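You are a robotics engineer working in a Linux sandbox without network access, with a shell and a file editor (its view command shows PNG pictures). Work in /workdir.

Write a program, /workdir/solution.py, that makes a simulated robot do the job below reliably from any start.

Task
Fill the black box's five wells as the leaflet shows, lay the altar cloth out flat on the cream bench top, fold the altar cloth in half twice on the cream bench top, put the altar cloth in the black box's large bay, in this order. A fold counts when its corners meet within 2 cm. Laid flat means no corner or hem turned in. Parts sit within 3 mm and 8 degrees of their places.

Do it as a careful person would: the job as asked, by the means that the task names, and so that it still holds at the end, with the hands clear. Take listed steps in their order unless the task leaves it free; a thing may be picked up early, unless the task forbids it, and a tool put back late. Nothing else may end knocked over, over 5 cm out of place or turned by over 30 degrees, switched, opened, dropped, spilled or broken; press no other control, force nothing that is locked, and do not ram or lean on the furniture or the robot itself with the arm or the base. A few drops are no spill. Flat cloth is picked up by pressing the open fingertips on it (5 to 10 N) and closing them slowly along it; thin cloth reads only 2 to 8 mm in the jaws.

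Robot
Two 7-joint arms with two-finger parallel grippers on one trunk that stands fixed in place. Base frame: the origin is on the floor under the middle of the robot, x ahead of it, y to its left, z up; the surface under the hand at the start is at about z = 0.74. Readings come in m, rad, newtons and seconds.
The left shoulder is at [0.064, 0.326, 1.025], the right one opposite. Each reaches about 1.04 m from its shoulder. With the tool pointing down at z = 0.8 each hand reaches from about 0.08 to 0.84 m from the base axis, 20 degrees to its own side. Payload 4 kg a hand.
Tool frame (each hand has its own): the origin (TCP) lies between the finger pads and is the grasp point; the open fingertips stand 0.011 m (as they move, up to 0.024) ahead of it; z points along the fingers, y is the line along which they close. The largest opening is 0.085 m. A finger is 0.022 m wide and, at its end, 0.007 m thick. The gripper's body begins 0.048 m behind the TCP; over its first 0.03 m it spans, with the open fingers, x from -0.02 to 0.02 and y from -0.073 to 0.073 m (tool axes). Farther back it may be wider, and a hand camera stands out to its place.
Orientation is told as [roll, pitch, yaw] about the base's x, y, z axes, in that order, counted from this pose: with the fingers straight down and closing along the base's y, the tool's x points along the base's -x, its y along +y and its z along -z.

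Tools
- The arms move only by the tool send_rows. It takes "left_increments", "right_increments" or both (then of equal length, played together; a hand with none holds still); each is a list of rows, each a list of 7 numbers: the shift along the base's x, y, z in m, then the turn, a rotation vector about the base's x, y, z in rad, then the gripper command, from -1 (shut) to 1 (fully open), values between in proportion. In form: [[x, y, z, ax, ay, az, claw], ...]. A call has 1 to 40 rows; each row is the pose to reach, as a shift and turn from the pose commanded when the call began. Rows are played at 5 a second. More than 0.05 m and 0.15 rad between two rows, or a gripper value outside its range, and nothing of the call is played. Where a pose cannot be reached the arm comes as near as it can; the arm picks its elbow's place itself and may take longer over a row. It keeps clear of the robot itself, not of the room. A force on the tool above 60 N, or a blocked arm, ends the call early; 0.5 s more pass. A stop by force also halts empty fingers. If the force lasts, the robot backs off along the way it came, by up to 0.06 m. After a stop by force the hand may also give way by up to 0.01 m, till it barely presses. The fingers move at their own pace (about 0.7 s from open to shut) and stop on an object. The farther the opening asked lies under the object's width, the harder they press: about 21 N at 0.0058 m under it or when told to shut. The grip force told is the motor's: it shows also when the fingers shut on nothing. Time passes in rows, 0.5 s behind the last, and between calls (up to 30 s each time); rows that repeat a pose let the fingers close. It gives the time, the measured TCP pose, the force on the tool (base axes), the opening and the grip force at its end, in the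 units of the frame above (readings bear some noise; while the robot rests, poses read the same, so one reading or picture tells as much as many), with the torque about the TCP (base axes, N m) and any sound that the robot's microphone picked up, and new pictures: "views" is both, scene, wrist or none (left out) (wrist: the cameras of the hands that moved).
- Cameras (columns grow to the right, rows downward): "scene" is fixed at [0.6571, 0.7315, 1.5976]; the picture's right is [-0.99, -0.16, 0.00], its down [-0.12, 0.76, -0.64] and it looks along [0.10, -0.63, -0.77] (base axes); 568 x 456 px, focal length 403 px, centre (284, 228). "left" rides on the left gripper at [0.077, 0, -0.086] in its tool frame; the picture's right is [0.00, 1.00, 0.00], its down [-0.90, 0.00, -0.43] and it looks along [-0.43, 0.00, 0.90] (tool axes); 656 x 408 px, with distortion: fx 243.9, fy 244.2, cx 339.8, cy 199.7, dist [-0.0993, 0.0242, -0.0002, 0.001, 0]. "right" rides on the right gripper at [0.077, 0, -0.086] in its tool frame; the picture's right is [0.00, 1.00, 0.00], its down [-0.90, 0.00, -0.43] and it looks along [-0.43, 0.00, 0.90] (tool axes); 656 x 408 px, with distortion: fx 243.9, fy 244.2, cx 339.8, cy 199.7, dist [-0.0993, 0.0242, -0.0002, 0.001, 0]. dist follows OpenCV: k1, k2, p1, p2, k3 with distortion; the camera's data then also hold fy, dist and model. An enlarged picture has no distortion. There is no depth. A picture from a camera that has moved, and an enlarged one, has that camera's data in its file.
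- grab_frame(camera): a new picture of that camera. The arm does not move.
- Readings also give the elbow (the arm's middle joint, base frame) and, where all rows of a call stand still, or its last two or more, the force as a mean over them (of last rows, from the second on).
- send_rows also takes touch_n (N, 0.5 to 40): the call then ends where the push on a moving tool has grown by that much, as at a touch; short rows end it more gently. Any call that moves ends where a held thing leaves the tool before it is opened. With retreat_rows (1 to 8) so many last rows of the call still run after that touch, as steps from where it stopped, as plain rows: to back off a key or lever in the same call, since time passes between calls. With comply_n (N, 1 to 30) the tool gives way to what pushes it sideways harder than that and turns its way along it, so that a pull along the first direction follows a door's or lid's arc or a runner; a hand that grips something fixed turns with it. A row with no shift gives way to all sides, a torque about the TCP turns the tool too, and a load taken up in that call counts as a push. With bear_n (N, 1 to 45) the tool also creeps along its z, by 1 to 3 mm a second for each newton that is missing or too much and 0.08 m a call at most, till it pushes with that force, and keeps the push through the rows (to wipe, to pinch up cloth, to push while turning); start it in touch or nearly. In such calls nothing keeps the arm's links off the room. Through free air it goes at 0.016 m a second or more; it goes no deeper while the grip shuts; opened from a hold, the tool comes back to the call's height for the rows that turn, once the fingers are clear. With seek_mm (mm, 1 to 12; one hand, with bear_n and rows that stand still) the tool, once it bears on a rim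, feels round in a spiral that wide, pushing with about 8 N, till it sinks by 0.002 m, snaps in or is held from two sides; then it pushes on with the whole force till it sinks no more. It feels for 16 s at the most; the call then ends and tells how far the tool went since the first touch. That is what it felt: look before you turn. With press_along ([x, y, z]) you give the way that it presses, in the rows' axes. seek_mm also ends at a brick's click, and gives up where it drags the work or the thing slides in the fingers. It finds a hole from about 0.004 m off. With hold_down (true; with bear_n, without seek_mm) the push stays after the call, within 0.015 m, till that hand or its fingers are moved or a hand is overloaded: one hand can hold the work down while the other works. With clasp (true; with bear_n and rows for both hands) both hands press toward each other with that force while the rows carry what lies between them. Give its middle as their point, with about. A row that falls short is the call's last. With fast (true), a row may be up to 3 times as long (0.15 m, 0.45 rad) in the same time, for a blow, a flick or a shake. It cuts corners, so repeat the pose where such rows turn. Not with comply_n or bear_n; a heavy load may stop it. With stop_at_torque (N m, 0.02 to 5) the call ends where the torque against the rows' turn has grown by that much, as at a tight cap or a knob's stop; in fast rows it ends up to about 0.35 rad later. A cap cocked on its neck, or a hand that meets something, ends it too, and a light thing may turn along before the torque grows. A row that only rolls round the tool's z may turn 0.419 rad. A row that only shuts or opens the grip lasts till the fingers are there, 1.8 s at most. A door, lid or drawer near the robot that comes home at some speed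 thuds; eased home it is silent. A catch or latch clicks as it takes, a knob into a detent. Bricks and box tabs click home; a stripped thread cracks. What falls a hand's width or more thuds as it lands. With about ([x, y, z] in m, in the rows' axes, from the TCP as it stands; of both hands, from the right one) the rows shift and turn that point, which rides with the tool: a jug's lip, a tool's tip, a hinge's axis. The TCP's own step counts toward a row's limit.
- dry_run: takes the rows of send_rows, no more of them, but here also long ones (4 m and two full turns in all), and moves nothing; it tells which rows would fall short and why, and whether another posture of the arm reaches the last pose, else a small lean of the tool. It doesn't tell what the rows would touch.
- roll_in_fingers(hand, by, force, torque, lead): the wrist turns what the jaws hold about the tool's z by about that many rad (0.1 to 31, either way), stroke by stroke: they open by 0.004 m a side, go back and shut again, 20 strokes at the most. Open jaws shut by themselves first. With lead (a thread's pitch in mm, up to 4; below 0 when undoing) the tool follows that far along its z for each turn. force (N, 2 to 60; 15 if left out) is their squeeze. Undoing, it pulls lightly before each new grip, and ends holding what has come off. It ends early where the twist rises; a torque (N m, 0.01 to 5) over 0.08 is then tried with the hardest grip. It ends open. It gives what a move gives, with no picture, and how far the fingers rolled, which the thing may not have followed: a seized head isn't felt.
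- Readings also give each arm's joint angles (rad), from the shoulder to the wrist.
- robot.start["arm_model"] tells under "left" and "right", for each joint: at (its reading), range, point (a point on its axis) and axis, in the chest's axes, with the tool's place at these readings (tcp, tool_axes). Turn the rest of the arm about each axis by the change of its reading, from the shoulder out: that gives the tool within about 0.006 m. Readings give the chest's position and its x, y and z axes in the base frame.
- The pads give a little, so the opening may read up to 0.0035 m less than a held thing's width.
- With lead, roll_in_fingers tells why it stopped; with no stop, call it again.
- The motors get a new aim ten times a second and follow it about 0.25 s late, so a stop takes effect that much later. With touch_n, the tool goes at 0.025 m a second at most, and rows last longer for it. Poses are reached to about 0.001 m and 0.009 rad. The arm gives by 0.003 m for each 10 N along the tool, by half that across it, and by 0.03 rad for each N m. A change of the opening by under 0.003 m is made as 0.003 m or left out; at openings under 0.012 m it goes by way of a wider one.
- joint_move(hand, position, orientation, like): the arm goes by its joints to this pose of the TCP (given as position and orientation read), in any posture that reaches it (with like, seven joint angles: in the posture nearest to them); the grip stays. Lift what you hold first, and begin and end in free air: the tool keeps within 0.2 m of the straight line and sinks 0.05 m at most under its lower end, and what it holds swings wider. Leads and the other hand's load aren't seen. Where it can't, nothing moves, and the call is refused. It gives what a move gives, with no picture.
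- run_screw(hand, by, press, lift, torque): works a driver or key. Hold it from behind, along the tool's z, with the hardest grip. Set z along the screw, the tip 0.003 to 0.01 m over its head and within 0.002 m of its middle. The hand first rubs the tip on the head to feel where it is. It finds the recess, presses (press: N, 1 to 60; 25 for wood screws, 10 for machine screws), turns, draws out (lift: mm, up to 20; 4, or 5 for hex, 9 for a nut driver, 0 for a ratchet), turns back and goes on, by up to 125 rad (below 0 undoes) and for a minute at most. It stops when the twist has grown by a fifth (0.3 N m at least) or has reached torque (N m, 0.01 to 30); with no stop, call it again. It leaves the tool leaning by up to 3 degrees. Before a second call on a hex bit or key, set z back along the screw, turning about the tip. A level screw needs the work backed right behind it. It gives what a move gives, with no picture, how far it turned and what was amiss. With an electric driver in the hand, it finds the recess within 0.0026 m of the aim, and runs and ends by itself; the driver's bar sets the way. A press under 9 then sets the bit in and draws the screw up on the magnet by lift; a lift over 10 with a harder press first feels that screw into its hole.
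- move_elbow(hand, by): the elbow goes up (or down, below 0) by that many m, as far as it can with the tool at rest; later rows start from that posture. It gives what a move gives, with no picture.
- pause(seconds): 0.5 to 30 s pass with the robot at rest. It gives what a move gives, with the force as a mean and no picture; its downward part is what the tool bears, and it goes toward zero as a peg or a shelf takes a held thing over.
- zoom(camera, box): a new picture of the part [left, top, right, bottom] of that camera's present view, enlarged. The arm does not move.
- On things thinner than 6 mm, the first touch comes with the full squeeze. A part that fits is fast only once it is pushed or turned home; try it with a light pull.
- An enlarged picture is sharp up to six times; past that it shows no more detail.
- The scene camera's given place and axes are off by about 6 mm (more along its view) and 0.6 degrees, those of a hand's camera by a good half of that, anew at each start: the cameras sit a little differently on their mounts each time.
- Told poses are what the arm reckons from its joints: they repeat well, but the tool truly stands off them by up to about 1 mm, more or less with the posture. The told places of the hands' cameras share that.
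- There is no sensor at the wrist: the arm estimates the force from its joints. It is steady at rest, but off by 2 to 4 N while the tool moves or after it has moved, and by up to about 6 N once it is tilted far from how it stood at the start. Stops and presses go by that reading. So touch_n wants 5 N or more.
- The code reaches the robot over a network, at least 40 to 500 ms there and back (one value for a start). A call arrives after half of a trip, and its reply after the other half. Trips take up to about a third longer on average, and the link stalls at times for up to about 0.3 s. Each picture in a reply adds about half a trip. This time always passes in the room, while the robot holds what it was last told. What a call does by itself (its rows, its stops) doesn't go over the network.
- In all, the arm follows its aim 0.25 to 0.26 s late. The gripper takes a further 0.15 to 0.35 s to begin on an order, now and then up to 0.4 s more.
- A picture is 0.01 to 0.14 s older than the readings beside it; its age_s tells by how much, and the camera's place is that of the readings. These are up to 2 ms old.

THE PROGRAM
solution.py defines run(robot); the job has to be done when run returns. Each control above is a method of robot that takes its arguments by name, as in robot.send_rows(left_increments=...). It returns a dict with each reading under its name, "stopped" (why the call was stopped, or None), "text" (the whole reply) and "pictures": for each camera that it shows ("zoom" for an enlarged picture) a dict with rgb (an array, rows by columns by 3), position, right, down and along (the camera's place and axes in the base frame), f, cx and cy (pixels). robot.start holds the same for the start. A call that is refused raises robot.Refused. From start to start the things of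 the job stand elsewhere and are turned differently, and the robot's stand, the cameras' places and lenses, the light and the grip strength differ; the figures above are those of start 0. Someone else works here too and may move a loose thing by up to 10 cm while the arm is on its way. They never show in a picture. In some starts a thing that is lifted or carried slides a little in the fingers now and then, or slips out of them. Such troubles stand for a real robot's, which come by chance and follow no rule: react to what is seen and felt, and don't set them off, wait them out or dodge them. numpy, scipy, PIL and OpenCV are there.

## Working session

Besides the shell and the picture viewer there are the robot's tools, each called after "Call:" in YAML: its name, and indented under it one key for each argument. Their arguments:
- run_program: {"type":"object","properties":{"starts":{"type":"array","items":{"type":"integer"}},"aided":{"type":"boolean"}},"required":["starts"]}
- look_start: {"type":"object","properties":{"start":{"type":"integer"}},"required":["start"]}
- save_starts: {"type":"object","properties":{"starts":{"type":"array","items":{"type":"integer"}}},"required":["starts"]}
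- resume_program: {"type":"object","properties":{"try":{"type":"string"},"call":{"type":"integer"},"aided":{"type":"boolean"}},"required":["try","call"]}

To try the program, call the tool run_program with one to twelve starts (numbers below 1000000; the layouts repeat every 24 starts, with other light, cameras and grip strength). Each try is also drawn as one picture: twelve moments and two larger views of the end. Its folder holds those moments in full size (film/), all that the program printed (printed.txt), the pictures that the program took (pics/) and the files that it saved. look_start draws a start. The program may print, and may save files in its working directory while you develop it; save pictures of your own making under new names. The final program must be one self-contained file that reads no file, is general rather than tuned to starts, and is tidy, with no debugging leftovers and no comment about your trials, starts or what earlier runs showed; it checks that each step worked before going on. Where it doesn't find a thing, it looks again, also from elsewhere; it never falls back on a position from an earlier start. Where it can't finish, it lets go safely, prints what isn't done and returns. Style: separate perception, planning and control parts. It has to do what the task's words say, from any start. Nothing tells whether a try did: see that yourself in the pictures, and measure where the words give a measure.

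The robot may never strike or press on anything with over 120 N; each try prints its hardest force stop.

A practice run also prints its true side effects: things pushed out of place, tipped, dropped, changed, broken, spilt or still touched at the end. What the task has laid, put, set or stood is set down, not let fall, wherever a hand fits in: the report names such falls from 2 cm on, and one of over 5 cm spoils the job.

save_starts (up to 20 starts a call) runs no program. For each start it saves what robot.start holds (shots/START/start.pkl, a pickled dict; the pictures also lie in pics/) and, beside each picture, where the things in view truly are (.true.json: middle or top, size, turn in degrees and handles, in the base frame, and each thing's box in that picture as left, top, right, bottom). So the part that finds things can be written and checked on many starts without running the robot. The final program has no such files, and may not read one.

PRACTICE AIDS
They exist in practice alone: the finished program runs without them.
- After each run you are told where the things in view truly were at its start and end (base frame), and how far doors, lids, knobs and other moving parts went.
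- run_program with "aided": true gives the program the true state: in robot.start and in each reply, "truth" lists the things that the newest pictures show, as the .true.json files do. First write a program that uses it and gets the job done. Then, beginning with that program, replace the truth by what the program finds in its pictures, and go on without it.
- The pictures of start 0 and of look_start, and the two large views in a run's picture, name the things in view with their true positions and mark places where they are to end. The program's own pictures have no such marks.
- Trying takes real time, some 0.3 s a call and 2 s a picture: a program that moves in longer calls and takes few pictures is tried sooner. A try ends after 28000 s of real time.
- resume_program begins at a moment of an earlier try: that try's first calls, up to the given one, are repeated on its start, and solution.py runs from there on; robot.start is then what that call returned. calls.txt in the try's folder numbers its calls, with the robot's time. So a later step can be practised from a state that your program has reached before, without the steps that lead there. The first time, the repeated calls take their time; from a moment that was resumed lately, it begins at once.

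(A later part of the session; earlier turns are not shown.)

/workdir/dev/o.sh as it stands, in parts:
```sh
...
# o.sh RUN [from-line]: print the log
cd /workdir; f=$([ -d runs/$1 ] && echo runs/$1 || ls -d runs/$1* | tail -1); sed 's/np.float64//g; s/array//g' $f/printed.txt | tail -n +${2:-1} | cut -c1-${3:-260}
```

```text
    log(tag,'open',t['lies_open'],'top',t['top_z'],' '.join('(%.0f %.0f %.0f)'%tuple(1000*(p-[0,0,0.74])) for p in c),' '.join('%.0f'%(1000*d) for i,j,d in g)); return c
    ~~~^^^^^^^^^^^^^^^^^^^^^^^^^^^^^^^^^^^^^^^^^^^^^^^^^^^^^^^^^^^^^^^^^^^^^^^^^^^^^^^^^^^^^^^^^^^^^^^^^^^^^^^^^^^^^^^^^^^^^^^^^^^^^^^^^^^^^^^^^^^^^^^^^^^^^^^^
  File "solution.py", line 2305, in log
    if t>CAP[0]: CAP[0]=1e9; 1/0
                             ~^~
ZeroDivisionError: division by zero

start 8: the program ran to its end; ended at 337 s after 156 calls; force stops 0; side effects: none; picture: runs/088_start8/film.png
truly, at the start (base frame, m): altar kit box middle [0.735, -0.328, 0.757], turned -110.0 degrees; votive candle middle [0.531, -0.289, 0.769], turned -89.0 degrees; moon oil bottle middle [0.663, -0.066, 0.779], turned -89.0 degrees; rose salt jar middle [0.534, -0.389, 0.771], turned -90.0 degrees; jade point middle [0.549, -0.215, 0.776], turned -67.0 degrees; incense tube middle [0.543, -0.345, 0.772], turned -92.0 degrees; altar cloth middle [0.677, 0.399, 0.761], its own corners [[0.578, 0.473, 0.742], [0.596, 0.325, 0.741], [0.648, 0.278, 0.741], [0.799, 0.43, 0.741]], 33% lying open; cream bench top top [0.85, 0.1, 0.74], turned 180.0 degrees; black box's large bay top [0.743, -0.303, 0.744], turned 160.0 degrees
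truly, at the end (base frame, m): altar kit box middle [0.734, -0.329, 0.757], turned -110.0 degrees; votive candle middle [0.775, -0.455, 0.781], turned -89.0 degrees; moon oil bottle middle [0.735, -0.441, 0.791], turned -89.0 degrees; rose salt jar middle [0.697, -0.427, 0.783], turned -160.0 degrees; jade point middle [0.658, -0.413, 0.788], turned -80.0 degrees; incense tube middle [0.621, -0.4, 0.784], turned -93.0 degrees; altar cloth middle [0.733, -0.294, 0.751], its own corners [[0.646, -0.356, 0.745], [0.659, -0.345, 0.75], [0.657, -0.354, 0.748], [0.648, -0.359, 0.746]], 25% lying open; cream bench top top [0.85, 0.1, 0.74], turned 180.0 degrees; black box's large bay top [0.743, -0.304, 0.744], turned 160.0 degrees
.822, -0.691, 1.34, 0.82, 1.002, 0.485]
[258.8]  open 0.32 top 0.892 (778 -50 1) (567 9 119) (577 -33 132) (780 -52 2) 249 241 3 45 251 242
[261.6] laid True 0.0024 [-2.2, 0.7, 2.8] [0.269, 1.215, -0.635, 0.81, 0.813, 1.075, 0.771]
[261.6]  open 0.27 top 0.783 (778 -50 1) (749 -36 40) (767 -44 29) (780 -51 2) 51 31 2 23 51 31
[270.2] left open 0.27 top 0.758 (778 -50 1) (771 -48 6) (777 -46 4) (780 -51 2) 9 5 2 7 10 6
[274.0] survey open 0.27 top 0.758 (778 -50 1) (771 -48 6) (777 -46 4) (780 -51 2) 9 5 2 7 10 6
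[274.0] neat? [0.1538, 0.152, 0.1602, 0.1591] 0.0029 gaps [0.0045, 0.0043] [[0.778, -0.0511], [0.7741, 0.1026], [0.6222, 0.108], [0.6188, -0.0521]]
[274.0] beyond [[-0.0016, -0.1548, -0.1588, -0.0037]]
[277.5] carry stow None [[0.2896, -0.0499], [0.2854, 0.1038], [0.1336, 0.1089], [0.1304, -0.0512]]
[291.9] slid left [0.001, 0.0005, -0.0054] [0.4, 0.3, 4.7]
[293.1] slid open 0.27 top 0.756 (449 27 -8) (455 30 1) (451 26 -2) (446 26 -6) 11 6 4 6 12 6
[298.3] survey open 0.27 top 0.756 (449 27 -8) (455 30 1) (451 26 -2) (446 26 -6) 11 6 4 6 12 6
[298.3] fit [0.5558, 0.0261, -0.0214] [0.0003, 0.0011, 0.0023]
[298.3] carry stow right [[-0.0442, 0.0269], [0.0661, -0.0803], [0.1784, 0.0221], [0.0688, 0.1389]]
[310.2] flap right 0.0048 [1.9, 1.8, 8.7] [1.143, 1.04, -0.08, 2.023, 1.885, 1.054, -1.464]
[310.2]  open 0.28 top 0.771 (452 27 27) (453 35 30) (454 27 29) (449 27 31) 9 3 5 8 9 5
[316.3] lifted True 0.0044 [-0.291, 0.925, -0.815, 0.866, 0.552, 1.115, 1.735]
[316.3]  open 0.13 top 1.011 (788 -283 266) (787 -274 267) (790 -281 266) (787 -283 271) 9 3 5 8 10 6
[316.3] box seen Frame(origin=array([ 0.74153075, -0.30439108,  0.745     ]), yaw=np.float64(-1.914140710690414))
[321.1] laid True 0.0044 [1.9, 3.6, 3.5] [-0.426, 0.976, -0.667, 1.456, 0.688, 0.654, 1.581]
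[321.1]  open 0.23 top 0.804 (683 -332 59) (682 -323 59) (685 -330 59) (683 -331 64) 9 3 5 8 9 5
[330.1] left open 0.25 top 0.77 (646 -356 5) (659 -345 10) (657 -354 8) (648 -359 6) 18 12 4 9 18 10
[332.4] survey open 0.25 top 0.77 (646 -356 5) (659 -345 10) (657 -354 8) (648 -359 6) 18 12 4 9 18 10
[332.4] neat? [0.1677, 0.1603, 0.1677, 0.1603] 0.0158 gaps [0.0188, 0.0157] [[0.6406, -0.3566], [0.8039, -0.3944], [0.84, -0.2382], [0.6767, -0.2004]]
[332.4] check ['incense tube', 'rose salt jar', 'votive candle', 'jade point', 'moon oil bottle']
The job is done.
[337.0] end open 0.25 top 0.77 (646 -356 5) (659 -345 10) (657 -354 8) (648 -359 6) 18 12 4 9 18 10
[337.0] cpu 8.0018 real 677.3724

start 9: the program crashed; ended at 522 s after 240 calls; force stops 0; side effects: ak cloth is still touched; picture: runs/088_start9/film.png
truly, at the start (base frame, m): altar kit box middle [0.701, -0.363, 0.757], turned -89.0 degrees; votive candle middle [0.539, -0.362, 0.769], turned -97.0 degrees; moon oil bottle middle [0.569, -0.167, 0.779], turned -83.0 degrees; rose salt jar middle [0.67, -0.577, 0.771], turned -113.0 degrees; jade point middle [0.536, -0.31, 0.776], turned -61.0 degrees; incense tube middle [0.542, -0.476, 0.772], turned -73.0 degrees; altar cloth middle [0.677, 0.299, 0.761], its own corners [[0.578, 0.373, 0.742], [0.596, 0.225, 0.741], [0.648, 0.178, 0.741], [0.799, 0.33, 0.741]], 33% lying open; cream bench top top [0.85, 0.0, 0.74], turned 180.0 degrees; black box's large bay top [0.701, -0.337, 0.744], turned -179.0 degrees
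truly, at the end (base frame, m): altar kit box middle [0.702, -0.36, 0.757], turned -89.0 degrees; votive candle middle [0.785, -0.464, 0.781], turned -147.0 degrees; moon oil bottle middle [0.743, -0.465, 0.791], turned -83.0 degrees; rose salt jar middle [0.701, -0.465, 0.783], turned -113.0 degrees; jade point middle [0.661, -0.465, 0.788], turned -60.0 degrees; incense tube middle [0.621, -0.465, 0.784], turned -73.0 degrees; altar cloth middle [0.652, 0.007, 0.748], its own corners [[0.513, -0.13, 0.772], [0.757, -0.082, 0.792], [0.808, 0.155, 0.741], [0.538, 0.094, 0.741]], 70% lying open; cream bench top top [0.85, 0.0, 0.74], turned 180.0 degrees; black box's large bay top [0.702, -0.334, 0.744], turned -179.0 degrees; leaflet middle [0.984, -0.05, 0.873], turned -98.0 degrees
float64(0.35)), 'right': ([0.551, 0.125], 0.74, np.float64(0.35))}
[492.1] stop stopped in row 3 (left hand): the held thing left the tool; the commanded pose is now the measured one []
[492.1] eased [0.0, 0.0024]
[494.4] released open 0.83 top 0.783 (520 122 43) (793 80 1) (804 389 1) (500 326 1) 279 392 209 309 383 310
[496.8] released open 0.86 top 0.783 (517 103 43) (794 80 1) (804 389 1) (501 328 2) 281 407 229 309 384 309
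[499.1] survey open 0.86 top 0.783 (517 103 43) (794 80 1) (804 389 1) (501 328 2) 281 407 229 309 384 309
[499.1] flat? False 0.83 dep 0.015 (804 387 m1.0) (500 346 m0.9) (511 103 m0.6)
[499.1] spread 0.245 {'left': ([0.529, 0.327], -0.58, np.float64(0.35)), 'right': ([0.543, 0.117], 0.43, np.float64(0.35))}
[511.5] eased [0.002, 0.0028]
[514.4] stretched 0.2095 [array([ 0.2, -4.4, -0.3]), array([-2.1,  2.8, -0.7])] [0.002, 0.0028]
[514.4]  open 0.7 top 0.87 (514 90 120) (750 88 1) (753 396 1) (498 326 76) 264 406 241 308 355 275
[518.2] hang open 0.17 top 1.08 (827 -131 317) (907 -116 98) (908 122 37) (840 103 281) 234 386 237 246 293 254
Traceback (most recent call last):
  File "solution.py", line 2291, in run
    cloth.fold_and_stow()
    ~~~~~~~~~~~~~~~~~~~^^
  File "solution.py", line 2242, in fold_and_stow
    quad = self.lay_flat()
  File "solution.py", line 2121, in lay_flat
    self.hang_out(outline, attempt)
    ~~~~~~~~~~~~~^^^^^^^^^^^^^^^^^^
  File "solution.py", line 2087, in hang_out
    self.spread(*pair)
    ~~~~~~~~~~~^^^^^^^
  File "solution.py", line 2079, in spread
    self.lay(hold, *plan, stretch.sweep)
    ~~~~~~~~^^^^^^^^^^^^^^^^^^^^^^^^^^^^
  File "solution.py", line 2037, in lay
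    show(self.arms, "laid"); DEBUG and [self.eyes.look(h) for h in route[0]]  # DEV
    ~~~~^^^^^^^^^^^^^^^^^^^
  File "solution.py", line 2313, in show
    log(tag,'open',t['lies_open'],'top',t['top_z'],' '.join('(%.0f %.0f %.0f)'%tuple(1000*(p-[0,0,0.74])) for p in c),' '.join('%.0f'%(1000*d) for i,j,d in g)); return c
    ~~~^^^^^^^^^^^^^^^^^^^^^^^^^^^^^^^^^^^^^^^^^^^^^^^^^^^^^^^^^^^^^^^^^^^^^^^^^^^^^^^^^^^^^^^^^^^^^^^^^^^^^^^^^^^^^^^^^^^^^^^^^^^^^^^^^^^^^^^^^^^^^^^^^^^^^^^^
  File "solution.py", line 2305, in log
    if t>CAP[0]: CAP[0]=1e9; 1/0
                             ~^~
ZeroDivisionError: division by zero

start 10: the program ran to its end; ended at 321 s after 158 calls; force stops 0; side effects: none; picture: runs/088_start10/film.png
truly, at the start (base frame, m): altar kit box middle [0.746, -0.335, 0.757], turned -88.0 degrees; votive candle middle [0.596, -0.269, 0.769], turned -90.0 degrees; moon oil bottle middle [0.611, -0.131, 0.779], turned -124.0 degrees; rose salt jar middle [0.709, -0.552, 0.771], turned -118.0 degrees; jade point middle [0.716, -0.137, 0.776], turned -77.0 degrees; incense tube middle [0.576, -0.345, 0.772], turned -81.0 degrees; altar cloth middle [0.727, 0.349, 0.761], its own corners [[0.628, 0.423, 0.742], [0.646, 0.276, 0.741], [0.698, 0.228, 0.741], [0.849, 0.38, 0.741]], 33% lying open; cream bench top top [0.9, 0.05, 0.74], turned -180.0 degrees; black box's large bay top [0.744, -0.309, 0.744], turned -178.0 degrees
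truly, at the end (base frame, m): altar kit box middle [0.745, -0.336, 0.757], turned -88.0 degrees; votive candle middle [0.831, -0.437, 0.781], turned -77.0 degrees; moon oil bottle middle [0.788, -0.44, 0.791], turned -124.0 degrees; rose salt jar middle [0.748, -0.441, 0.783], turned -118.0 degrees; jade point middle [0.707, -0.443, 0.788], turned -57.0 degrees; incense tube middle [0.667, -0.445, 0.784], turned -78.0 degrees; altar cloth middle [0.747, -0.316, 0.747], its own corners [[0.681, -0.386, 0.75], [0.669, -0.385, 0.746], [0.672, -0.384, 0.748], [0.67, -0.384, 0.75]], 26% lying open; cream bench top top [0.9, 0.05, 0.74], turned -180.0 degrees; black box's large bay top [0.744, -0.31, 0.744], turned -178.0 degrees
9
[244.3] lifted True 0.0028 [0.321, 0.913, -0.562, 1.08, 0.707, 1.066, 0.649]
[244.3]  open 0.3 top 0.893 (624 55 131) (830 75 7) (829 77 9) (626 57 124) 241 240 8 3 236 234
[246.7] laid True 0.0028 [0.4, 0.2, 3.5] [0.368, 1.248, -0.463, 0.703, 0.771, 0.96, 0.759]
[246.7]  open 0.26 top 0.782 (799 75 42) (830 75 7) (829 77 9) (814 76 38) 47 45 16 3 35 33
[257.2] left open 0.27 top 0.758 (825 80 7) (831 76 3) (829 78 4) (834 79 6) 8 5 9 3 5 5
[260.7] survey open 0.27 top 0.758 (825 80 7) (831 76 3) (829 78 4) (834 79 6) 8 5 9 3 5 5
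[260.7] neat? [0.16, 0.1583, 0.1548, 0.1543] 0.0026 gaps [0.0072, 0.0063] [[0.833, 0.0783], [0.673, 0.079], [0.6775, -0.0792], [0.8322, -0.076]]
[260.7] beyond [[0.0001, -0.1591, -0.1559, 0.0012]]
[264.2] carry stow None [[0.2924, 0.08], [0.1324, 0.0804], [0.1372, -0.0778], [0.292, -0.0743]]
[279.3] slid left [0.002, 0.0008, -0.0051] [3.0, -0.1, 5.0]
[280.9] slid open 0.28 top 0.755 (505 -4 -3) (506 3 -12) (503 1 -10) (499 2 -7) 11 9 9 4 9 5
[284.4] survey open 0.28 top 0.755 (505 -4 -3) (506 3 -12) (503 1 -10) (499 2 -7) 11 9 9 4 9 5
[284.4] fit [0.6079, 0.0025, 0.0181] [0.0011, 0.0017, 0.0035]
[284.4] carry stow right [[-0.0435, 0.0033], [0.0705, -0.109], [0.1778, 0.0073], [0.0649, 0.1132]]
[294.6] flap right 0.0048 [2.6, 3.3, 4.8] [1.023, 1.04, -0.023, 2.049, 2.098, 1.011, -1.511]
[294.6]  open 0.26 top 0.771 (507 -5 29) (507 3 25) (505 1 27) (501 2 31) 9 7 9 3 9 6
[300.5] lifted True 0.0044 [-0.332, 1.016, -1.0, 0.75, 0.574, 1.272, 2.145]
[300.5]  open 0.11 top 1.011 (784 -275 267) (778 -272 266) (780 -273 267) (777 -272 271) 7 4 9 2 5 5
[300.5] box seen Frame(origin=array([ 0.74318038, -0.3102905 ,  0.745     ]), yaw=np.float64(-1.526983513058126))
[305.1] laid True 0.0044 [-0.5, 2.9, 0.6] [-0.552, 1.124, -0.876, 1.262, 0.703, 0.874, 2.1]
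[305.1]  open 0.24 top 0.802 (707 -360 58) (701 -358 57) (703 -359 58) (700 -357 62) 6 4 9 2 5 5
[315.4] left open 0.26 top 0.762 (681 -386 10) (669 -385 6) (672 -384 8) (670 -384 10) 13 9 11 4 4 3
[317.4] survey open 0.26 top 0.762 (681 -386 10) (669 -385 6) (672 -384 8) (670 -384 10) 13 9 11 4 4 3
[317.4] neat? [0.1615, 0.1602, 0.1615, 0.1588] 0.0047 gaps [0.0072, 0.005] [[0.665, -0.3894], [0.8264, -0.3955], [0.8324, -0.2354], [0.671, -0.2308]]
[317.4] check ['votive candle', 'incense tube', 'moon oil bottle', 'rose salt jar', 'jade point']
The job is done.
[321.3] end open 0.26 top 0.762 (681 -386 10) (669 -385 6) (672 -384 8) (670 -384 10) 13 9 11 4 4 3
[321.3] cpu 8.416 real 662.7613

start 12: the program ran to its end; ended at 295 s after 158 calls; force stops 0; side effects: none; picture: runs/088_start12/film.png
truly, at the start (base frame, m): altar kit box middle [0.708, -0.308, 0.757], turned -96.0 degrees; votive candle middle [0.548, -0.38, 0.769], turned -100.0 degrees; moon oil bottle middle [0.54, -0.161, 0.779], turned -94.0 degrees; rose salt jar middle [0.545, -0.505, 0.771], turned -97.0 degrees; jade point middle [0.548, -0.328, 0.776], turned -66.0 degrees; incense tube middle [0.619, -0.515, 0.772], turned -119.0 degrees; altar cloth middle [0.677, 0.299, 0.761], its own corners [[0.578, 0.373, 0.742], [0.596, 0.225, 0.741], [0.648, 0.178, 0.741], [0.799, 0.33, 0.741]], 33% lying open; cream bench top top [0.85, 0.0, 0.74], turned 180.0 degrees; black box's large bay top [0.711, -0.282, 0.744], turned 174.0 degrees
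truly, at the end (base frame, m): altar kit box middle [0.708, -0.309, 0.757], turned -96.0 degrees; votive candle middle [0.778, -0.422, 0.781], turned -152.0 degrees; moon oil bottle middle [0.736, -0.418, 0.791], turned -89.0 degrees; rose salt jar middle [0.695, -0.413, 0.783], turned -102.0 degrees; jade point middle [0.654, -0.409, 0.788], turned -66.0 degrees; incense tube middle [0.615, -0.404, 0.784], turned -120.0 degrees; altar cloth middle [0.71, -0.287, 0.748], its own corners [[0.636, -0.348, 0.751], [0.623, -0.346, 0.747], [0.624, -0.347, 0.749], [0.626, -0.346, 0.75]], 27% lying open; cream bench top top [0.85, 0.0, 0.74], turned 180.0 degrees; black box's large bay top [0.711, -0.283, 0.744], turned 174.0 degrees
13, 0.574]
[226.0]  open 0.31 top 0.889 (563 101 126) (781 131 8) (777 132 8) (565 103 124) 250 246 3 4 247 243
[228.6] laid True 0.0028 [0.2, 1.3, 2.4] [0.209, 1.164, -0.599, 0.918, 0.773, 1.011, 0.817]
[228.6]  open 0.27 top 0.788 (733 124 48) (785 130 8) (782 131 8) (767 124 41) 66 64 35 3 38 37
[236.2] left open 0.27 top 0.757 (776 133 7) (786 131 4) (782 132 5) (786 131 6) 11 6 10 4 2 4
[239.7] survey open 0.27 top 0.757 (776 133 7) (786 131 4) (782 132 5) (786 131 6) 11 6 10 4 2 4
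[239.7] neat? [0.158, 0.1577, 0.1495, 0.1551] 0.0031 gaps [0.0081, 0.0072] [[0.7841, 0.132], [0.6266, 0.1438], [0.6216, -0.0139], [0.7708, -0.0225]]
[239.7] beyond [[-0.0035, -0.1647, -0.1553, 0.0068]]
[242.3] carry stow None [[0.2953, 0.1333], [0.1378, 0.1448], [0.1331, -0.0129], [0.2823, -0.0212]]
[255.5] slid left [0.0016, 0.0002, -0.0055] [2.2, 2.6, 5.0]
[256.5] slid open 0.27 top 0.756 (452 55 -2) (457 64 -26) (452 60 -16) (447 63 -10) 26 15 12 12 19 8
[261.0] survey open 0.27 top 0.756 (452 55 -2) (457 64 -27) (452 60 -16) (447 63 -10) 27 15 12 13 20 8
[261.0] fit [0.5534, 0.0601, 0.0334] [0.001, 0.0022, 0.0034]
[261.0] carry stow right [[-0.0455, 0.0593], [0.0676, -0.0509], [0.1728, 0.0666], [0.064, 0.1691]]
[270.9] flap right 0.0063 [-2.7, 1.5, 3.5] [1.22, 1.042, 0.0, 1.969, 1.876, 0.963, -1.428]
[270.9]  open 0.28 top 0.77 (451 53 28) (460 67 18) (449 58 26) (446 61 30) 19 6 10 16 19 6
[276.4] lifted True 0.0049 [-0.335, 0.885, -0.876, 0.984, 0.494, 1.091, 1.927]
[276.4]  open 0.11 top 1.015 (758 -253 271) (752 -242 258) (753 -251 270) (751 -249 275) 18 5 9 15 18 6
[276.4] box seen Frame(origin=array([ 0.71135502, -0.28371096,  0.745     ]), yaw=np.float64(-1.6809144201492436))
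[280.6] laid True 0.0049 [-1.5, 1.5, -0.3] [-0.478, 0.97, -0.705, 1.508, 0.625, 0.641, 1.864]
[280.6]  open 0.24 top 0.804 (666 -326 59) (659 -317 47) (661 -325 60) (660 -323 64) 17 5 8 15 18 5
[289.9] left open 0.27 top 0.763 (636 -348 11) (623 -346 7) (624 -347 9) (626 -346 10) 14 12 10 2 4 2
[292.0] survey open 0.27 top 0.763 (636 -348 11) (623 -346 7) (624 -347 9) (626 -346 10) 14 12 10 2 4 2
[292.0] neat? [0.1609, 0.1624, 0.1609, 0.1624] 0.0052 gaps [0.0076, 0.0074] [[0.6202, -0.3524], [0.7793, -0.3761], [0.8033, -0.2155], [0.6442, -0.1917]]
[292.0] check ['votive candle', 'moon oil bottle', 'jade point', 'incense tube', 'rose salt jar']
The job is done.
[295.1] end open 0.27 top 0.763 (636 -348 11) (623 -346 7) (624 -347 9) (626 -346 10) 14 12 10 2 4 2
[295.1] cpu 8.3763 real 671.5391

start 13: the program ran to its end; ended at 307 s after 156 calls; force stops 0; side effects: none; picture: runs/088_start13/film.png
truly, at the start (base frame, m): altar kit box middle [0.752, -0.389, 0.757], turned -93.0 degrees; votive candle middle [0.594, -0.416, 0.769], turned -94.0 degrees; moon oil bottle middle [0.585, -0.331, 0.779], turned -83.0 degrees; rose salt jar middle [0.548, -0.54, 0.771], turned -105.0 degrees; jade point middle [0.651, -0.203, 0.776], turned -63.0 degrees; incense tube middle [0.542, -0.44, 0.772], turned -104.0 degrees; altar cloth middle [0.677, 0.299, 0.761], its own corners [[0.578, 0.373, 0.742], [0.596, 0.225, 0.741], [0.648, 0.178, 0.741], [0.799, 0.33, 0.741]], 33% lying open; cream bench top top [0.85, 0.0, 0.74], turned 180.0 degrees; black box's large bay top [0.753, -0.363, 0.744], turned 177.0 degrees
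truly, at the end (base frame, m): altar kit box middle [0.753, -0.39, 0.757], turned -92.0 degrees; votive candle middle [0.83, -0.499, 0.781], turned -114.0 degrees; moon oil bottle middle [0.788, -0.497, 0.791], turned -83.0 degrees; rose salt jar middle [0.747, -0.495, 0.783], turned -105.0 degrees; jade point middle [0.706, -0.494, 0.788], turned -62.0 degrees; incense tube middle [0.667, -0.492, 0.784], turned -104.0 degrees; altar cloth middle [0.749, -0.363, 0.747], its own corners [[0.681, -0.441, 0.745], [0.681, -0.425, 0.75], [0.681, -0.443, 0.747], [0.68, -0.438, 0.746]], 26% lying open; cream bench top top [0.85, 0.0, 0.74], turned 180.0 degrees; black box's large bay top [0.754, -0.365, 0.744], turned 178.0 degrees
.269, 0.805, 1.04, 0.492]
[232.1]  open 0.31 top 0.895 (782 -74 1) (568 -15 118) (572 -54 136) (781 -77 2) 251 250 3 43 250 249
[234.8] laid True 0.0029 [0.5, -2.1, 0.4] [0.326, 1.243, -0.616, 0.723, 0.789, 1.115, 0.78]
[234.8]  open 0.26 top 0.787 (782 -74 1) (715 -49 47) (763 -72 44) (781 -77 2) 85 47 3 53 85 46
[243.4] left open 0.27 top 0.766 (782 -74 1) (772 -75 6) (788 -76 3) (781 -77 2) 11 7 3 16 10 7
[246.3] survey open 0.27 top 0.766 (782 -74 1) (772 -75 6) (788 -76 3) (781 -77 2) 11 7 3 16 10 7
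[246.3] neat? [0.1563, 0.1544, 0.1571, 0.1593] 0.0022 gaps [0.01, 0.0095] [[0.7848, -0.0772], [0.7799, 0.079], [0.6255, 0.0769], [0.6256, -0.0803]]
[246.3] beyond [[0.005, -0.1563, -0.1625, -0.0013]]
[249.3] carry stow None [[0.2965, -0.075], [0.2912, 0.0812], [0.1368, 0.0786], [0.1373, -0.0786]]
[265.1] slid right [0.0019, -0.0005, -0.0056] [3.5, -1.9, 6.1]
[266.2] slid open 0.27 top 0.758 (451 -3 -7) (457 6 0) (445 -6 -6) (450 0 -6) 13 7 3 18 11 8
[268.0] survey open 0.27 top 0.758 (451 -3 -7) (457 6 0) (445 -6 -6) (450 0 -6) 13 7 3 18 11 8
[268.0] fit [0.5558, -0.0022, -0.0197] [0.0008, 0.0019, 0.0028]
[268.0] carry stow right [[-0.0442, 0.0005], [0.0657, -0.1105], [0.1774, -0.0038], [0.0703, 0.1112]]
[278.4] flap right 0.0053 [5.6, 1.3, 4.7] [1.222, 1.037, 0.061, 2.103, 1.939, 0.967, -1.593]
[278.4]  open 0.28 top 0.773 (454 -2 24) (456 8 28) (448 -5 33) (451 1 27) 11 11 5 16 9 9
[285.1] lifted True 0.0044 [-0.358, 1.028, -0.911, 0.658, 0.501, 1.304, 2.185]
[285.1]  open 0.12 top 1.012 (794 -329 265) (788 -319 265) (794 -332 272) (790 -326 267) 12 8 5 16 8 9
[285.1] box seen Frame(origin=array([ 0.7528672 , -0.36467972,  0.745     ]), yaw=np.float64(-1.6128020984276663))
[289.6] laid True 0.0044 [1.7, -0.4, 1.2] [-0.599, 1.114, -0.817, 1.232, 0.632, 0.859, 2.152]
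[289.6]  open 0.25 top 0.804 (707 -410 56) (702 -399 56) (708 -412 64) (704 -406 58) 12 8 5 16 8 9
[299.9] left open 0.26 top 0.764 (681 -441 5) (681 -425 10) (681 -443 7) (680 -438 6) 17 3 3 18 14 5
[303.0] survey open 0.26 top 0.764 (681 -441 5) (681 -425 10) (681 -443 7) (680 -438 6) 17 3 3 18 14 5
[303.0] neat? [0.1614, 0.1603, 0.1614, 0.1603] 0.0055 gaps [0.0172, 0.0127] [[0.6747, -0.4436], [0.836, -0.4366], [0.829, -0.2764], [0.6677, -0.2834]]
[303.0] check ['rose salt jar', 'moon oil bottle', 'votive candle', 'incense tube', 'jade point']
The job is done.
[306.8] end open 0.26 top 0.764 (681 -441 5) (681 -425 10) (681 -443 7) (680 -438 6) 17 3 3 18 14 5
[306.8] cpu 8.4012 real 656.4371

start 15: the program ran to its end; ended at 372 s after 182 calls; force stops 0; side effects: none; picture: runs/088_start15/film.png
truly, at the start (base frame, m): altar kit box middle [0.723, -0.379, 0.757], turned -105.0 degrees; votive candle middle [0.525, -0.353, 0.769], turned -93.0 degrees; moon oil bottle middle [0.534, -0.161, 0.779], turned -62.0 degrees; rose salt jar middle [0.541, -0.54, 0.771], turned -121.0 degrees; jade point middle [0.611, -0.184, 0.776], turned -31.0 degrees; incense tube middle [0.553, -0.416, 0.772], turned -95.0 degrees; altar cloth middle [0.677, 0.299, 0.761], its own corners [[0.578, 0.373, 0.742], [0.596, 0.225, 0.741], [0.648, 0.178, 0.741], [0.799, 0.33, 0.741]], 33% lying open; cream bench top top [0.85, 0.0, 0.74], turned 180.0 degrees; black box's large bay top [0.729, -0.353, 0.744], turned 165.0 degrees
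truly, at the end (base frame, m): altar kit box middle [0.725, -0.377, 0.757], turned -106.0 degrees; votive candle middle [0.776, -0.5, 0.781], turned -94.0 degrees; moon oil bottle middle [0.735, -0.489, 0.791], turned -63.0 degrees; rose salt jar middle [0.696, -0.478, 0.783], turned -121.0 degrees; jade point middle [0.656, -0.467, 0.788], turned -15.0 degrees; incense tube middle [0.618, -0.457, 0.784], turned -95.0 degrees; altar cloth middle [0.732, -0.358, 0.747], its own corners [[0.648, -0.405, 0.751], [0.638, -0.406, 0.748], [0.641, -0.404, 0.749], [0.637, -0.4, 0.75]], 27% lying open; cream bench top top [0.85, 0.0, 0.74], turned 180.0 degrees; black box's large bay top [0.732, -0.352, 0.744], turned 164.0 degrees
 0.0024 [0.253, 0.869, -0.738, 1.269, 0.862, 1.072, 0.442]
[296.1]  open 0.3 top 0.895 (569 52 134) (778 79 7) (777 79 8) (573 55 128) 246 245 8 1 239 238
[299.5] laid True 0.0024 [-0.4, -1.3, 1.6] [0.312, 1.251, -0.67, 0.728, 0.859, 1.134, 0.737]
[299.5]  open 0.26 top 0.781 (711 68 41) (778 79 7) (777 80 8) (764 75 39) 76 75 53 2 35 34
[308.8] left open 0.27 top 0.757 (773 82 7) (779 80 3) (777 80 4) (783 81 7) 7 5 10 2 6 7
[312.4] survey open 0.27 top 0.757 (773 82 7) (779 80 3) (777 80 4) (783 81 7) 7 5 10 2 6 7
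[312.4] neat? [0.161, 0.1582, 0.1541, 0.1554] 0.0023 gaps [0.0076, 0.0058] [[0.7818, 0.0819], [0.6208, 0.0821], [0.6252, -0.076], [0.7792, -0.0735]]
[312.4] beyond [[-0.0017, -0.1615, -0.1574, 0.0043]]
[316.2] carry stow None [[0.2933, 0.0829], [0.1323, 0.083], [0.1369, -0.0752], [0.2909, -0.0724]]
[330.1] slid left [0.0012, 0.0009, -0.0049] [2.6, -0.4, 4.9]
[331.2] slid open 0.28 top 0.756 (453 -2 -3) (455 5 -16) (454 2 -13) (449 5 -9) 15 11 10 4 9 7
[335.3] survey open 0.28 top 0.756 (453 -2 -2) (455 5 -16) (454 2 -13) (449 5 -9) 16 12 11 4 9 7
[335.3] fit [0.5565, 0.0061, 0.0302] [0.0011, 0.0019, 0.003]
[335.3] carry stow right [[-0.0438, 0.0052], [0.0728, -0.1058], [0.1785, 0.012], [0.065, 0.1162]]
[346.5] flap right 0.0048 [0.9, 0.8, 5.9] [1.204, 1.035, 0.051, 2.126, 2.014, 0.984, -1.614]
[346.5]  open 0.27 top 0.771 (454 -1 30) (454 4 26) (454 1 27) (450 5 31) 6 4 7 3 6 7
[352.5] lifted True 0.0044 [-0.396, 0.925, -0.866, 0.892, 0.527, 1.134, 1.874]
[352.5]  open 0.11 top 1.012 (781 -330 268) (777 -327 265) (779 -328 266) (776 -325 272) 6 3 8 2 7 7
[352.5] box seen Frame(origin=array([ 0.73099035, -0.35295178,  0.745     ]), yaw=np.float64(-1.8415626970411296))
[356.9] laid True 0.0044 [1.8, -1.0, 3.3] [-0.56, 0.998, -0.724, 1.45, 0.675, 0.677, 1.778]
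[356.9]  open 0.24 top 0.803 (681 -388 59) (677 -385 57) (679 -387 57) (676 -384 63) 5 3 8 3 6 7
[366.4] left open 0.27 top 0.761 (648 -405 11) (638 -406 8) (641 -404 9) (637 -400 10) 10 7 12 4 6 6
[368.3] survey open 0.27 top 0.761 (648 -405 11) (638 -406 8) (641 -404 9) (637 -400 10) 10 7 12 4 6 6
[368.3] neat? [0.1589, 0.1621, 0.1589, 0.1621] 0.005 gaps [0.007, 0.0107] [[0.6335, -0.4066], [0.7844, -0.4565], [0.8352, -0.3025], [0.6844, -0.2527]]
[368.3] check ['votive candle', 'incense tube', 'moon oil bottle', 'rose salt jar', 'jade point']
The job is done.
[371.8] end open 0.27 top 0.761 (648 -405 11) (638 -406 8) (641 -404 9) (637 -400 10) 10 7 12 4 6 6
[371.8] cpu 8.3881 real 766.6243
```

```bash
cd /workdir; ls runs/088_start3; cat > dev/s.sh <<'E'
#!/bin/bash
# s.sh RUN [from-time] [to-time] [width]: compact cloth log
cd /workdir; f=runs/$1/log.txt; [ -f $f ] || f=runs/$1/printed.txt
sed 's/np.float64//g; s/array//g' $f | awk -v a=${2:-0} -v b=${3:-9999} '{t=$0; sub(/^\[ */,"",t); t=t+0; if (t>=a && t<=b) print}' | grep -v -E "\] (wiped|released|slid|left|end) open" | cut -c1-${4:-170}
E
chmod +x dev/s.sh; dev/s.sh 088_start3 0 400
```

```text
calls.txt
film
film.png
pics
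printed.txt
solution.py
[ 28.3] calib 3 [0.0022, -0.0037, -0.0004, 0.0018, -0.0021, -0.0017] 0.0002
[ 28.3] noted {'voti': ([0.592, -0.322], np.True_, 0.0004), 'jade': ([0.615, -0.259], np.True_, 0.0008), 'moon': ([0.653, -0.119], np.True_, 0.0004), 'rose': ([0.583, -0.
[ 32.7] inspect votive candle [0.5921, -0.3224, 0.74] True -> ([0.5932, -0.3214, 0.74], [0.0, 0.0, 1.0], 6e-05) TRUE [0.592, -0.322, 0.769] tilt 0 yaw -90.0 z [0.74, 0.79
[ 36.7] take [-0.0005, 0.0003, 0.0003] room 0.0134
[ 38.2] grip 0.032
[ 47.5] insert 0 -0.0 [1.5, -0.3, 2.0] TRUE [0.844, -0.487, 0.781] tilt 0 yaw -90.0 z [0.752, 0.81]
[ 50.0] SEATED votive candle [0.8438, -0.4861, 0.752] TRUE [0.844, -0.487, 0.781] tilt 0 yaw -90.0 z [0.752, 0.81]
[ 53.8] inspect moon oil bottle [0.653, -0.1193, 0.74] True -> ([0.6538, -0.1169, 0.74], [0.0, 0.0, 1.0], 0.00026) TRUE [0.654, -0.118, 0.779] tilt 0 yaw -130.0 z [0.74, 
[ 58.1] take [-0.0007, -0.0002, -0.0012] room 0.0691
[ 59.6] grip 0.0257
[ 69.2] insert 0 0.0036 [0.3, 0.3, 2.3] TRUE [0.802, -0.483, 0.791] tilt 0 yaw -127.0 z [0.752, 0.83]
[ 71.5] SEATED moon oil bottle [0.8022, -0.4833, 0.752] TRUE [0.802, -0.484, 0.791] tilt 0 yaw -127.0 z [0.752, 0.83]
[ 73.8] inspect rose salt jar [0.5829, -0.438, 0.74] True -> ([0.5825, -0.4372, 0.74], [0.0, 0.0, 1.0], 6e-05) TRUE [0.582, -0.438, 0.771] tilt 0 yaw -107.0 z [0.74, 0.80
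[ 77.9] take [0.0001, -0.0002, 0.0002] room 0.0204
[ 80.0] grip 0.0296
[ 89.2] insert 0 0.0014 [1.6, 1.1, 0.9] TRUE [0.761, -0.481, 0.783] tilt 0 yaw -105.0 z [0.752, 0.814]
[ 91.5] SEATED rose salt jar [0.7607, -0.481, 0.752] TRUE [0.761, -0.481, 0.783] tilt 0 yaw -105.0 z [0.752, 0.814]
[ 94.0] inspect jade point [0.615, -0.2591, 0.74] True -> ([0.6167, -0.2598, 0.74], [0.0, 0.0, 1.0], 0.00012) TRUE [0.616, -0.261, 0.776] tilt 0 yaw -88.0 z [0.74, 0.812]
[ 98.0] take [-0.0001, 0.0003, -0.0005] room 0.0358
[ 99.3] grip 0.0242
[109.4] insert 0 0.0 [1.9, 0.8, 2.4] TRUE [0.72, -0.479, 0.788] tilt 1 yaw -63.0 z [0.752, 0.824]
[112.5] SEATED jade point [0.7205, -0.4791, 0.752] TRUE [0.72, -0.48, 0.788] tilt 0 yaw -63.0 z [0.752, 0.824]
[114.8] inspect incense tube [0.6171, -0.3817, 0.74] True -> ([0.6171, -0.3799, 0.74], [0.0, 0.0, 1.0], 0.00011) TRUE [0.617, -0.381, 0.772] tilt 0 yaw -115.0 z [0.74, 0.
[118.5] take [-0.0004, 0.0012, -0.0004] room 0.032
[120.0] grip 0.0254
[127.5] insert 0 0.0003 [2.7, 1.2, 1.4] TRUE [0.681, -0.477, 0.785] tilt 0 yaw -115.0 z [0.752, 0.817]
[130.0] SEATED incense tube [0.6813, -0.4766, 0.752] TRUE [0.681, -0.477, 0.784] tilt 0 yaw -115.0 z [0.752, 0.817]
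[132.7] check ['jade point', 'rose salt jar', 'moon oil bottle', 'votive candle', 'incense tube']
[138.9] edge Frame(origin=([0.53998231, 0.00346434, 0.        ]), yaw=(0.006415572500740003)) Frame(origin=([0.53984441, 0.00203938, 0.        ]), yaw=(0.0037776995322811
[141.7] survey open 0.33 top 0.812 (628 423 2) (646 276 1) (698 228 1) (849 380 1) 148 207 225 71 228 214
[141.7] flat? False 0.33 dep 0.089 (806 402 m0.6) (646 276 m1.0) (700 228 m1.0) (851 306 m0.7) (848 379 m0.7)
[141.7] wipe {'left': ([0.719, 0.249], [0.703, 0.066])}
[159.1] survey open 0.72 top 0.789 (638 442 1) (558 279 1) (699 41 1) (903 278 1) 182 406 312 277 345 313
[159.1] flat? False 0.69 dep 0.105 (637 438 m1.0) (560 278 m0.9) (701 42 m0.8) (901 278 m0.9)
[159.1] wipe {'left': ([0.588, 0.281], [0.582, 0.027]), 'right': ([0.705, 0.07], [0.863, 0.028])}
[175.5] survey open 1.0 top 0.748 (554 315 1) (574 1 1) (884 14 1) (869 321 1) 315 447 315 310 435 307
[175.5] flat? True 0.97 dep 0.006 (866 318 m0.9) (557 312 m1.0) (575 2 m0.7) (885 17 m0.7)
[175.5] fold 1 {'right': ([0.731, 0.0326], 1.63, (0.5)), 'left': ([0.7166, 0.2886], -1.51, (0.35))} Frame(origin=([0.57584415, 0.00217538, 0.74      ]), yaw=(0.0037776995
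[180.9] lies on [140, 116, 140, 0]
[194.4] eased [0.0023, 0.0023]
[197.3] hang open 0.14 top 0.925 (774 167 26) (751 -147 32) (782 -146 30) (781 138 32) 315 313 30 31 287 284
[199.9] laid open 0.46 top 0.767 (697 172 3) (709 -142 7) (712 -140 8) (706 143 1) 314 312 30 4 285 283
[206.4] survey open 0.49 top 0.773 (692 171 3) (716 -144 5) (719 -142 6) (705 143 1) 316 314 31 4 287 285
[206.4] neat? [0.3163, 0.1591, 0.3129, 0.1447] 0.0085 gaps [0.0, 0.0, 0.0, 0.0] [[0.5533, 0.1588], [0.5648, -0.1573], [0.7233, -0.1426], [0.6976, 0.1693]]
[206.4] ledges [[0.011, 0.0878], [0.002, 0.0279]]
[206.4] carry second_fold None [[0.014, 0.1567], [0.0244, -0.1594], [0.1829, -0.1453], [0.1584, 0.1666]]
[220.6] slid left [0.0016, 0.0007, -0.0071] [0.8, 1.1, 5.9]
[226.1] survey open 0.46 top 0.775 (548 113 3) (829 74 5) (830 77 7) (578 115 1) 284 284 30 4 254 255
[226.1] fit [0.6738, 0.0185, -0.1398] [0.0032, 0.0125, 0.0177]
[226.1] beyond False
[226.1] AGAIN after 2
[229.1] survey open 0.46 top 0.775 (548 113 3) (829 74 5) (830 77 7) (578 115 1) 284 284 30 4 254 255
[229.1] flat? False 0.44 dep 0.024 (830 78 m0.9) (548 110 m0.8) (829 -79 m1.0)
[246.1] eased [0.0043]
[253.8] hang open 0.13 top 1.184 (710 -224 118) (707 -175 278) (689 -194 318) (730 -244 143) 167 203 38 48 153 187
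[259.8] laid open 0.33 top 0.778 (703 -66 10) (729 160 6) (695 186 1) (740 -71 8) 228 252 37 43 231 261
[270.1] survey open 0.32 top 0.781 (703 -65 12) (725 161 5) (687 174 1) (743 -72 8) 227 240 41 40 234 252
[270.1] flat? False 0.32 dep 0.227 (707 -66 m1.0) (746 -72 m0.4)
[281.7] eased [0.0043]
[286.8] hang open 0.1 top 1.214 (710 244 425) (732 312 225) (696 257 206) (708 269 429) 212 220 25 68 210 224
[291.9] laid open 0.28 top 0.789 (709 -180 16) (689 11 1) (666 -5 1) (704 -158 4) 193 181 26 28 170 158
[298.2] survey open 0.3 top 0.788 (711 -186 4) (689 11 1) (666 -5 1) (713 -164 2) 198 187 22 28 177 166
[298.2] flat? False 0.29 dep 0.060 (592 74 m0.7) (713 -187 m0.8)
[311.5] eased [0.0043]
[316.9] hang open 0.12 top 1.221 (702 246 433) (660 273 244) (639 299 223) (707 267 430) 195 226 22 39 192 220
[322.8] laid open 0.3 top 0.788 (700 -170 24) (656 3 1) (647 22 1) (702 -158 7) 180 201 21 21 168 188
[329.0] survey open 0.31 top 0.784 (706 -180 1) (656 3 1) (647 22 1) (713 -159 1) 190 210 22 21 172 193
[329.0] flat? False 0.31 dep 0.023 (661 117 m0.6) (704 -177 m0.9)
[342.7] eased [0.0051]
[347.5] hang open 0.08 top 1.227 (718 259 408) (711 369 287) (745 303 225) (709 264 427) 164 190 22 97 175 209
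[352.6] laid open 0.18 top 0.813 (706 -186 1) (721 50 29) (710 32 1) (705 -165 6) 238 218 22 35 217 197
[358.9] survey open 0.21 top 0.811 (696 -183 1) (722 51 27) (710 32 1) (721 -169 1) 237 215 29 34 222 201
[358.9] flat? False 0.21 dep 0.027 (697 -183 m0.9)
[376.1] eased [0.0059]
[380.9] hang open 0.1 top 1.227 (711 264 415) (724 298 244) (695 282 234) (715 277 423) 175 183 16 35 180 190
[386.0] laid open 0.24 top 0.806 (702 -175 1) (688 10 1) (692 20 1) (716 -159 1) 186 195 21 11 171 181
[391.8] survey open 0.26 top 0.806 (701 -176 1) (688 10 1) (692 20 1) (723 -168 1) 186 196 23 11 181 191
[391.8] flat? False 0.25 dep 0.035 (732 88 m0.3) (643 69 m0.6)
Traceback (most recent call last):
  File "solution.py", line 2291, in run
    cloth.fold_and_stow()
    ~~~~~~~~~~~~~~~~~~~^^
  File "solution.py", line 2242, in fold_and_stow
    quad = self.lay_flat()
  File "solution.py", line 2121, in lay_flat
    self.hang_out(outline, attempt)
    ~~~~~~~~~~~~~^^^^^^^^^^^^^^^^^^
  File "solution.py", line 2091, in hang_out
    self.lay(*single, HANG)
    ~~~~~~~~^^^^^^^^^^^^^^^
  File "solution.py", line 2039, in lay
    self.release(hold.pinches)
    ~~~~~~~~~~~~^^^^^^^^^^^^^^
  File "solution.py", line 2027, in release
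    show(arms, "released")  # DEV
    ~~~~^^^^^^^^^^^^^^^^^^
  File "solution.py", line 2313, in show
    log(tag,'open',t['lies_open'],'top',t['top_z'],' '.join('(%.0f %.0f %.0f)'%tuple(1000*(p-[0,0,0.74])) for p in c),' '.join('%.0f'%(1000*d) for i,j,d in g)); return c
    ~~~^^^^^^^^^^^^^^^^^^^^^^^^^^^^^^^^^^^^^^^^^^^^^^^^^^^^^^^^^^^^^^^^^^^^^^^^^^^^^^^^^^^^^^^^^^^^^^^^^^^^^^^^^^^^^^^^^^^^^^^^^^^^^^^^^^^^^^^^^^^^^^^^^^^^^^^^
  File "solution.py", line 2305, in log
    if t>CAP[0]: CAP[0]=1e9; 1/0
                             ~^~
ZeroDivisionError: division by zero
```

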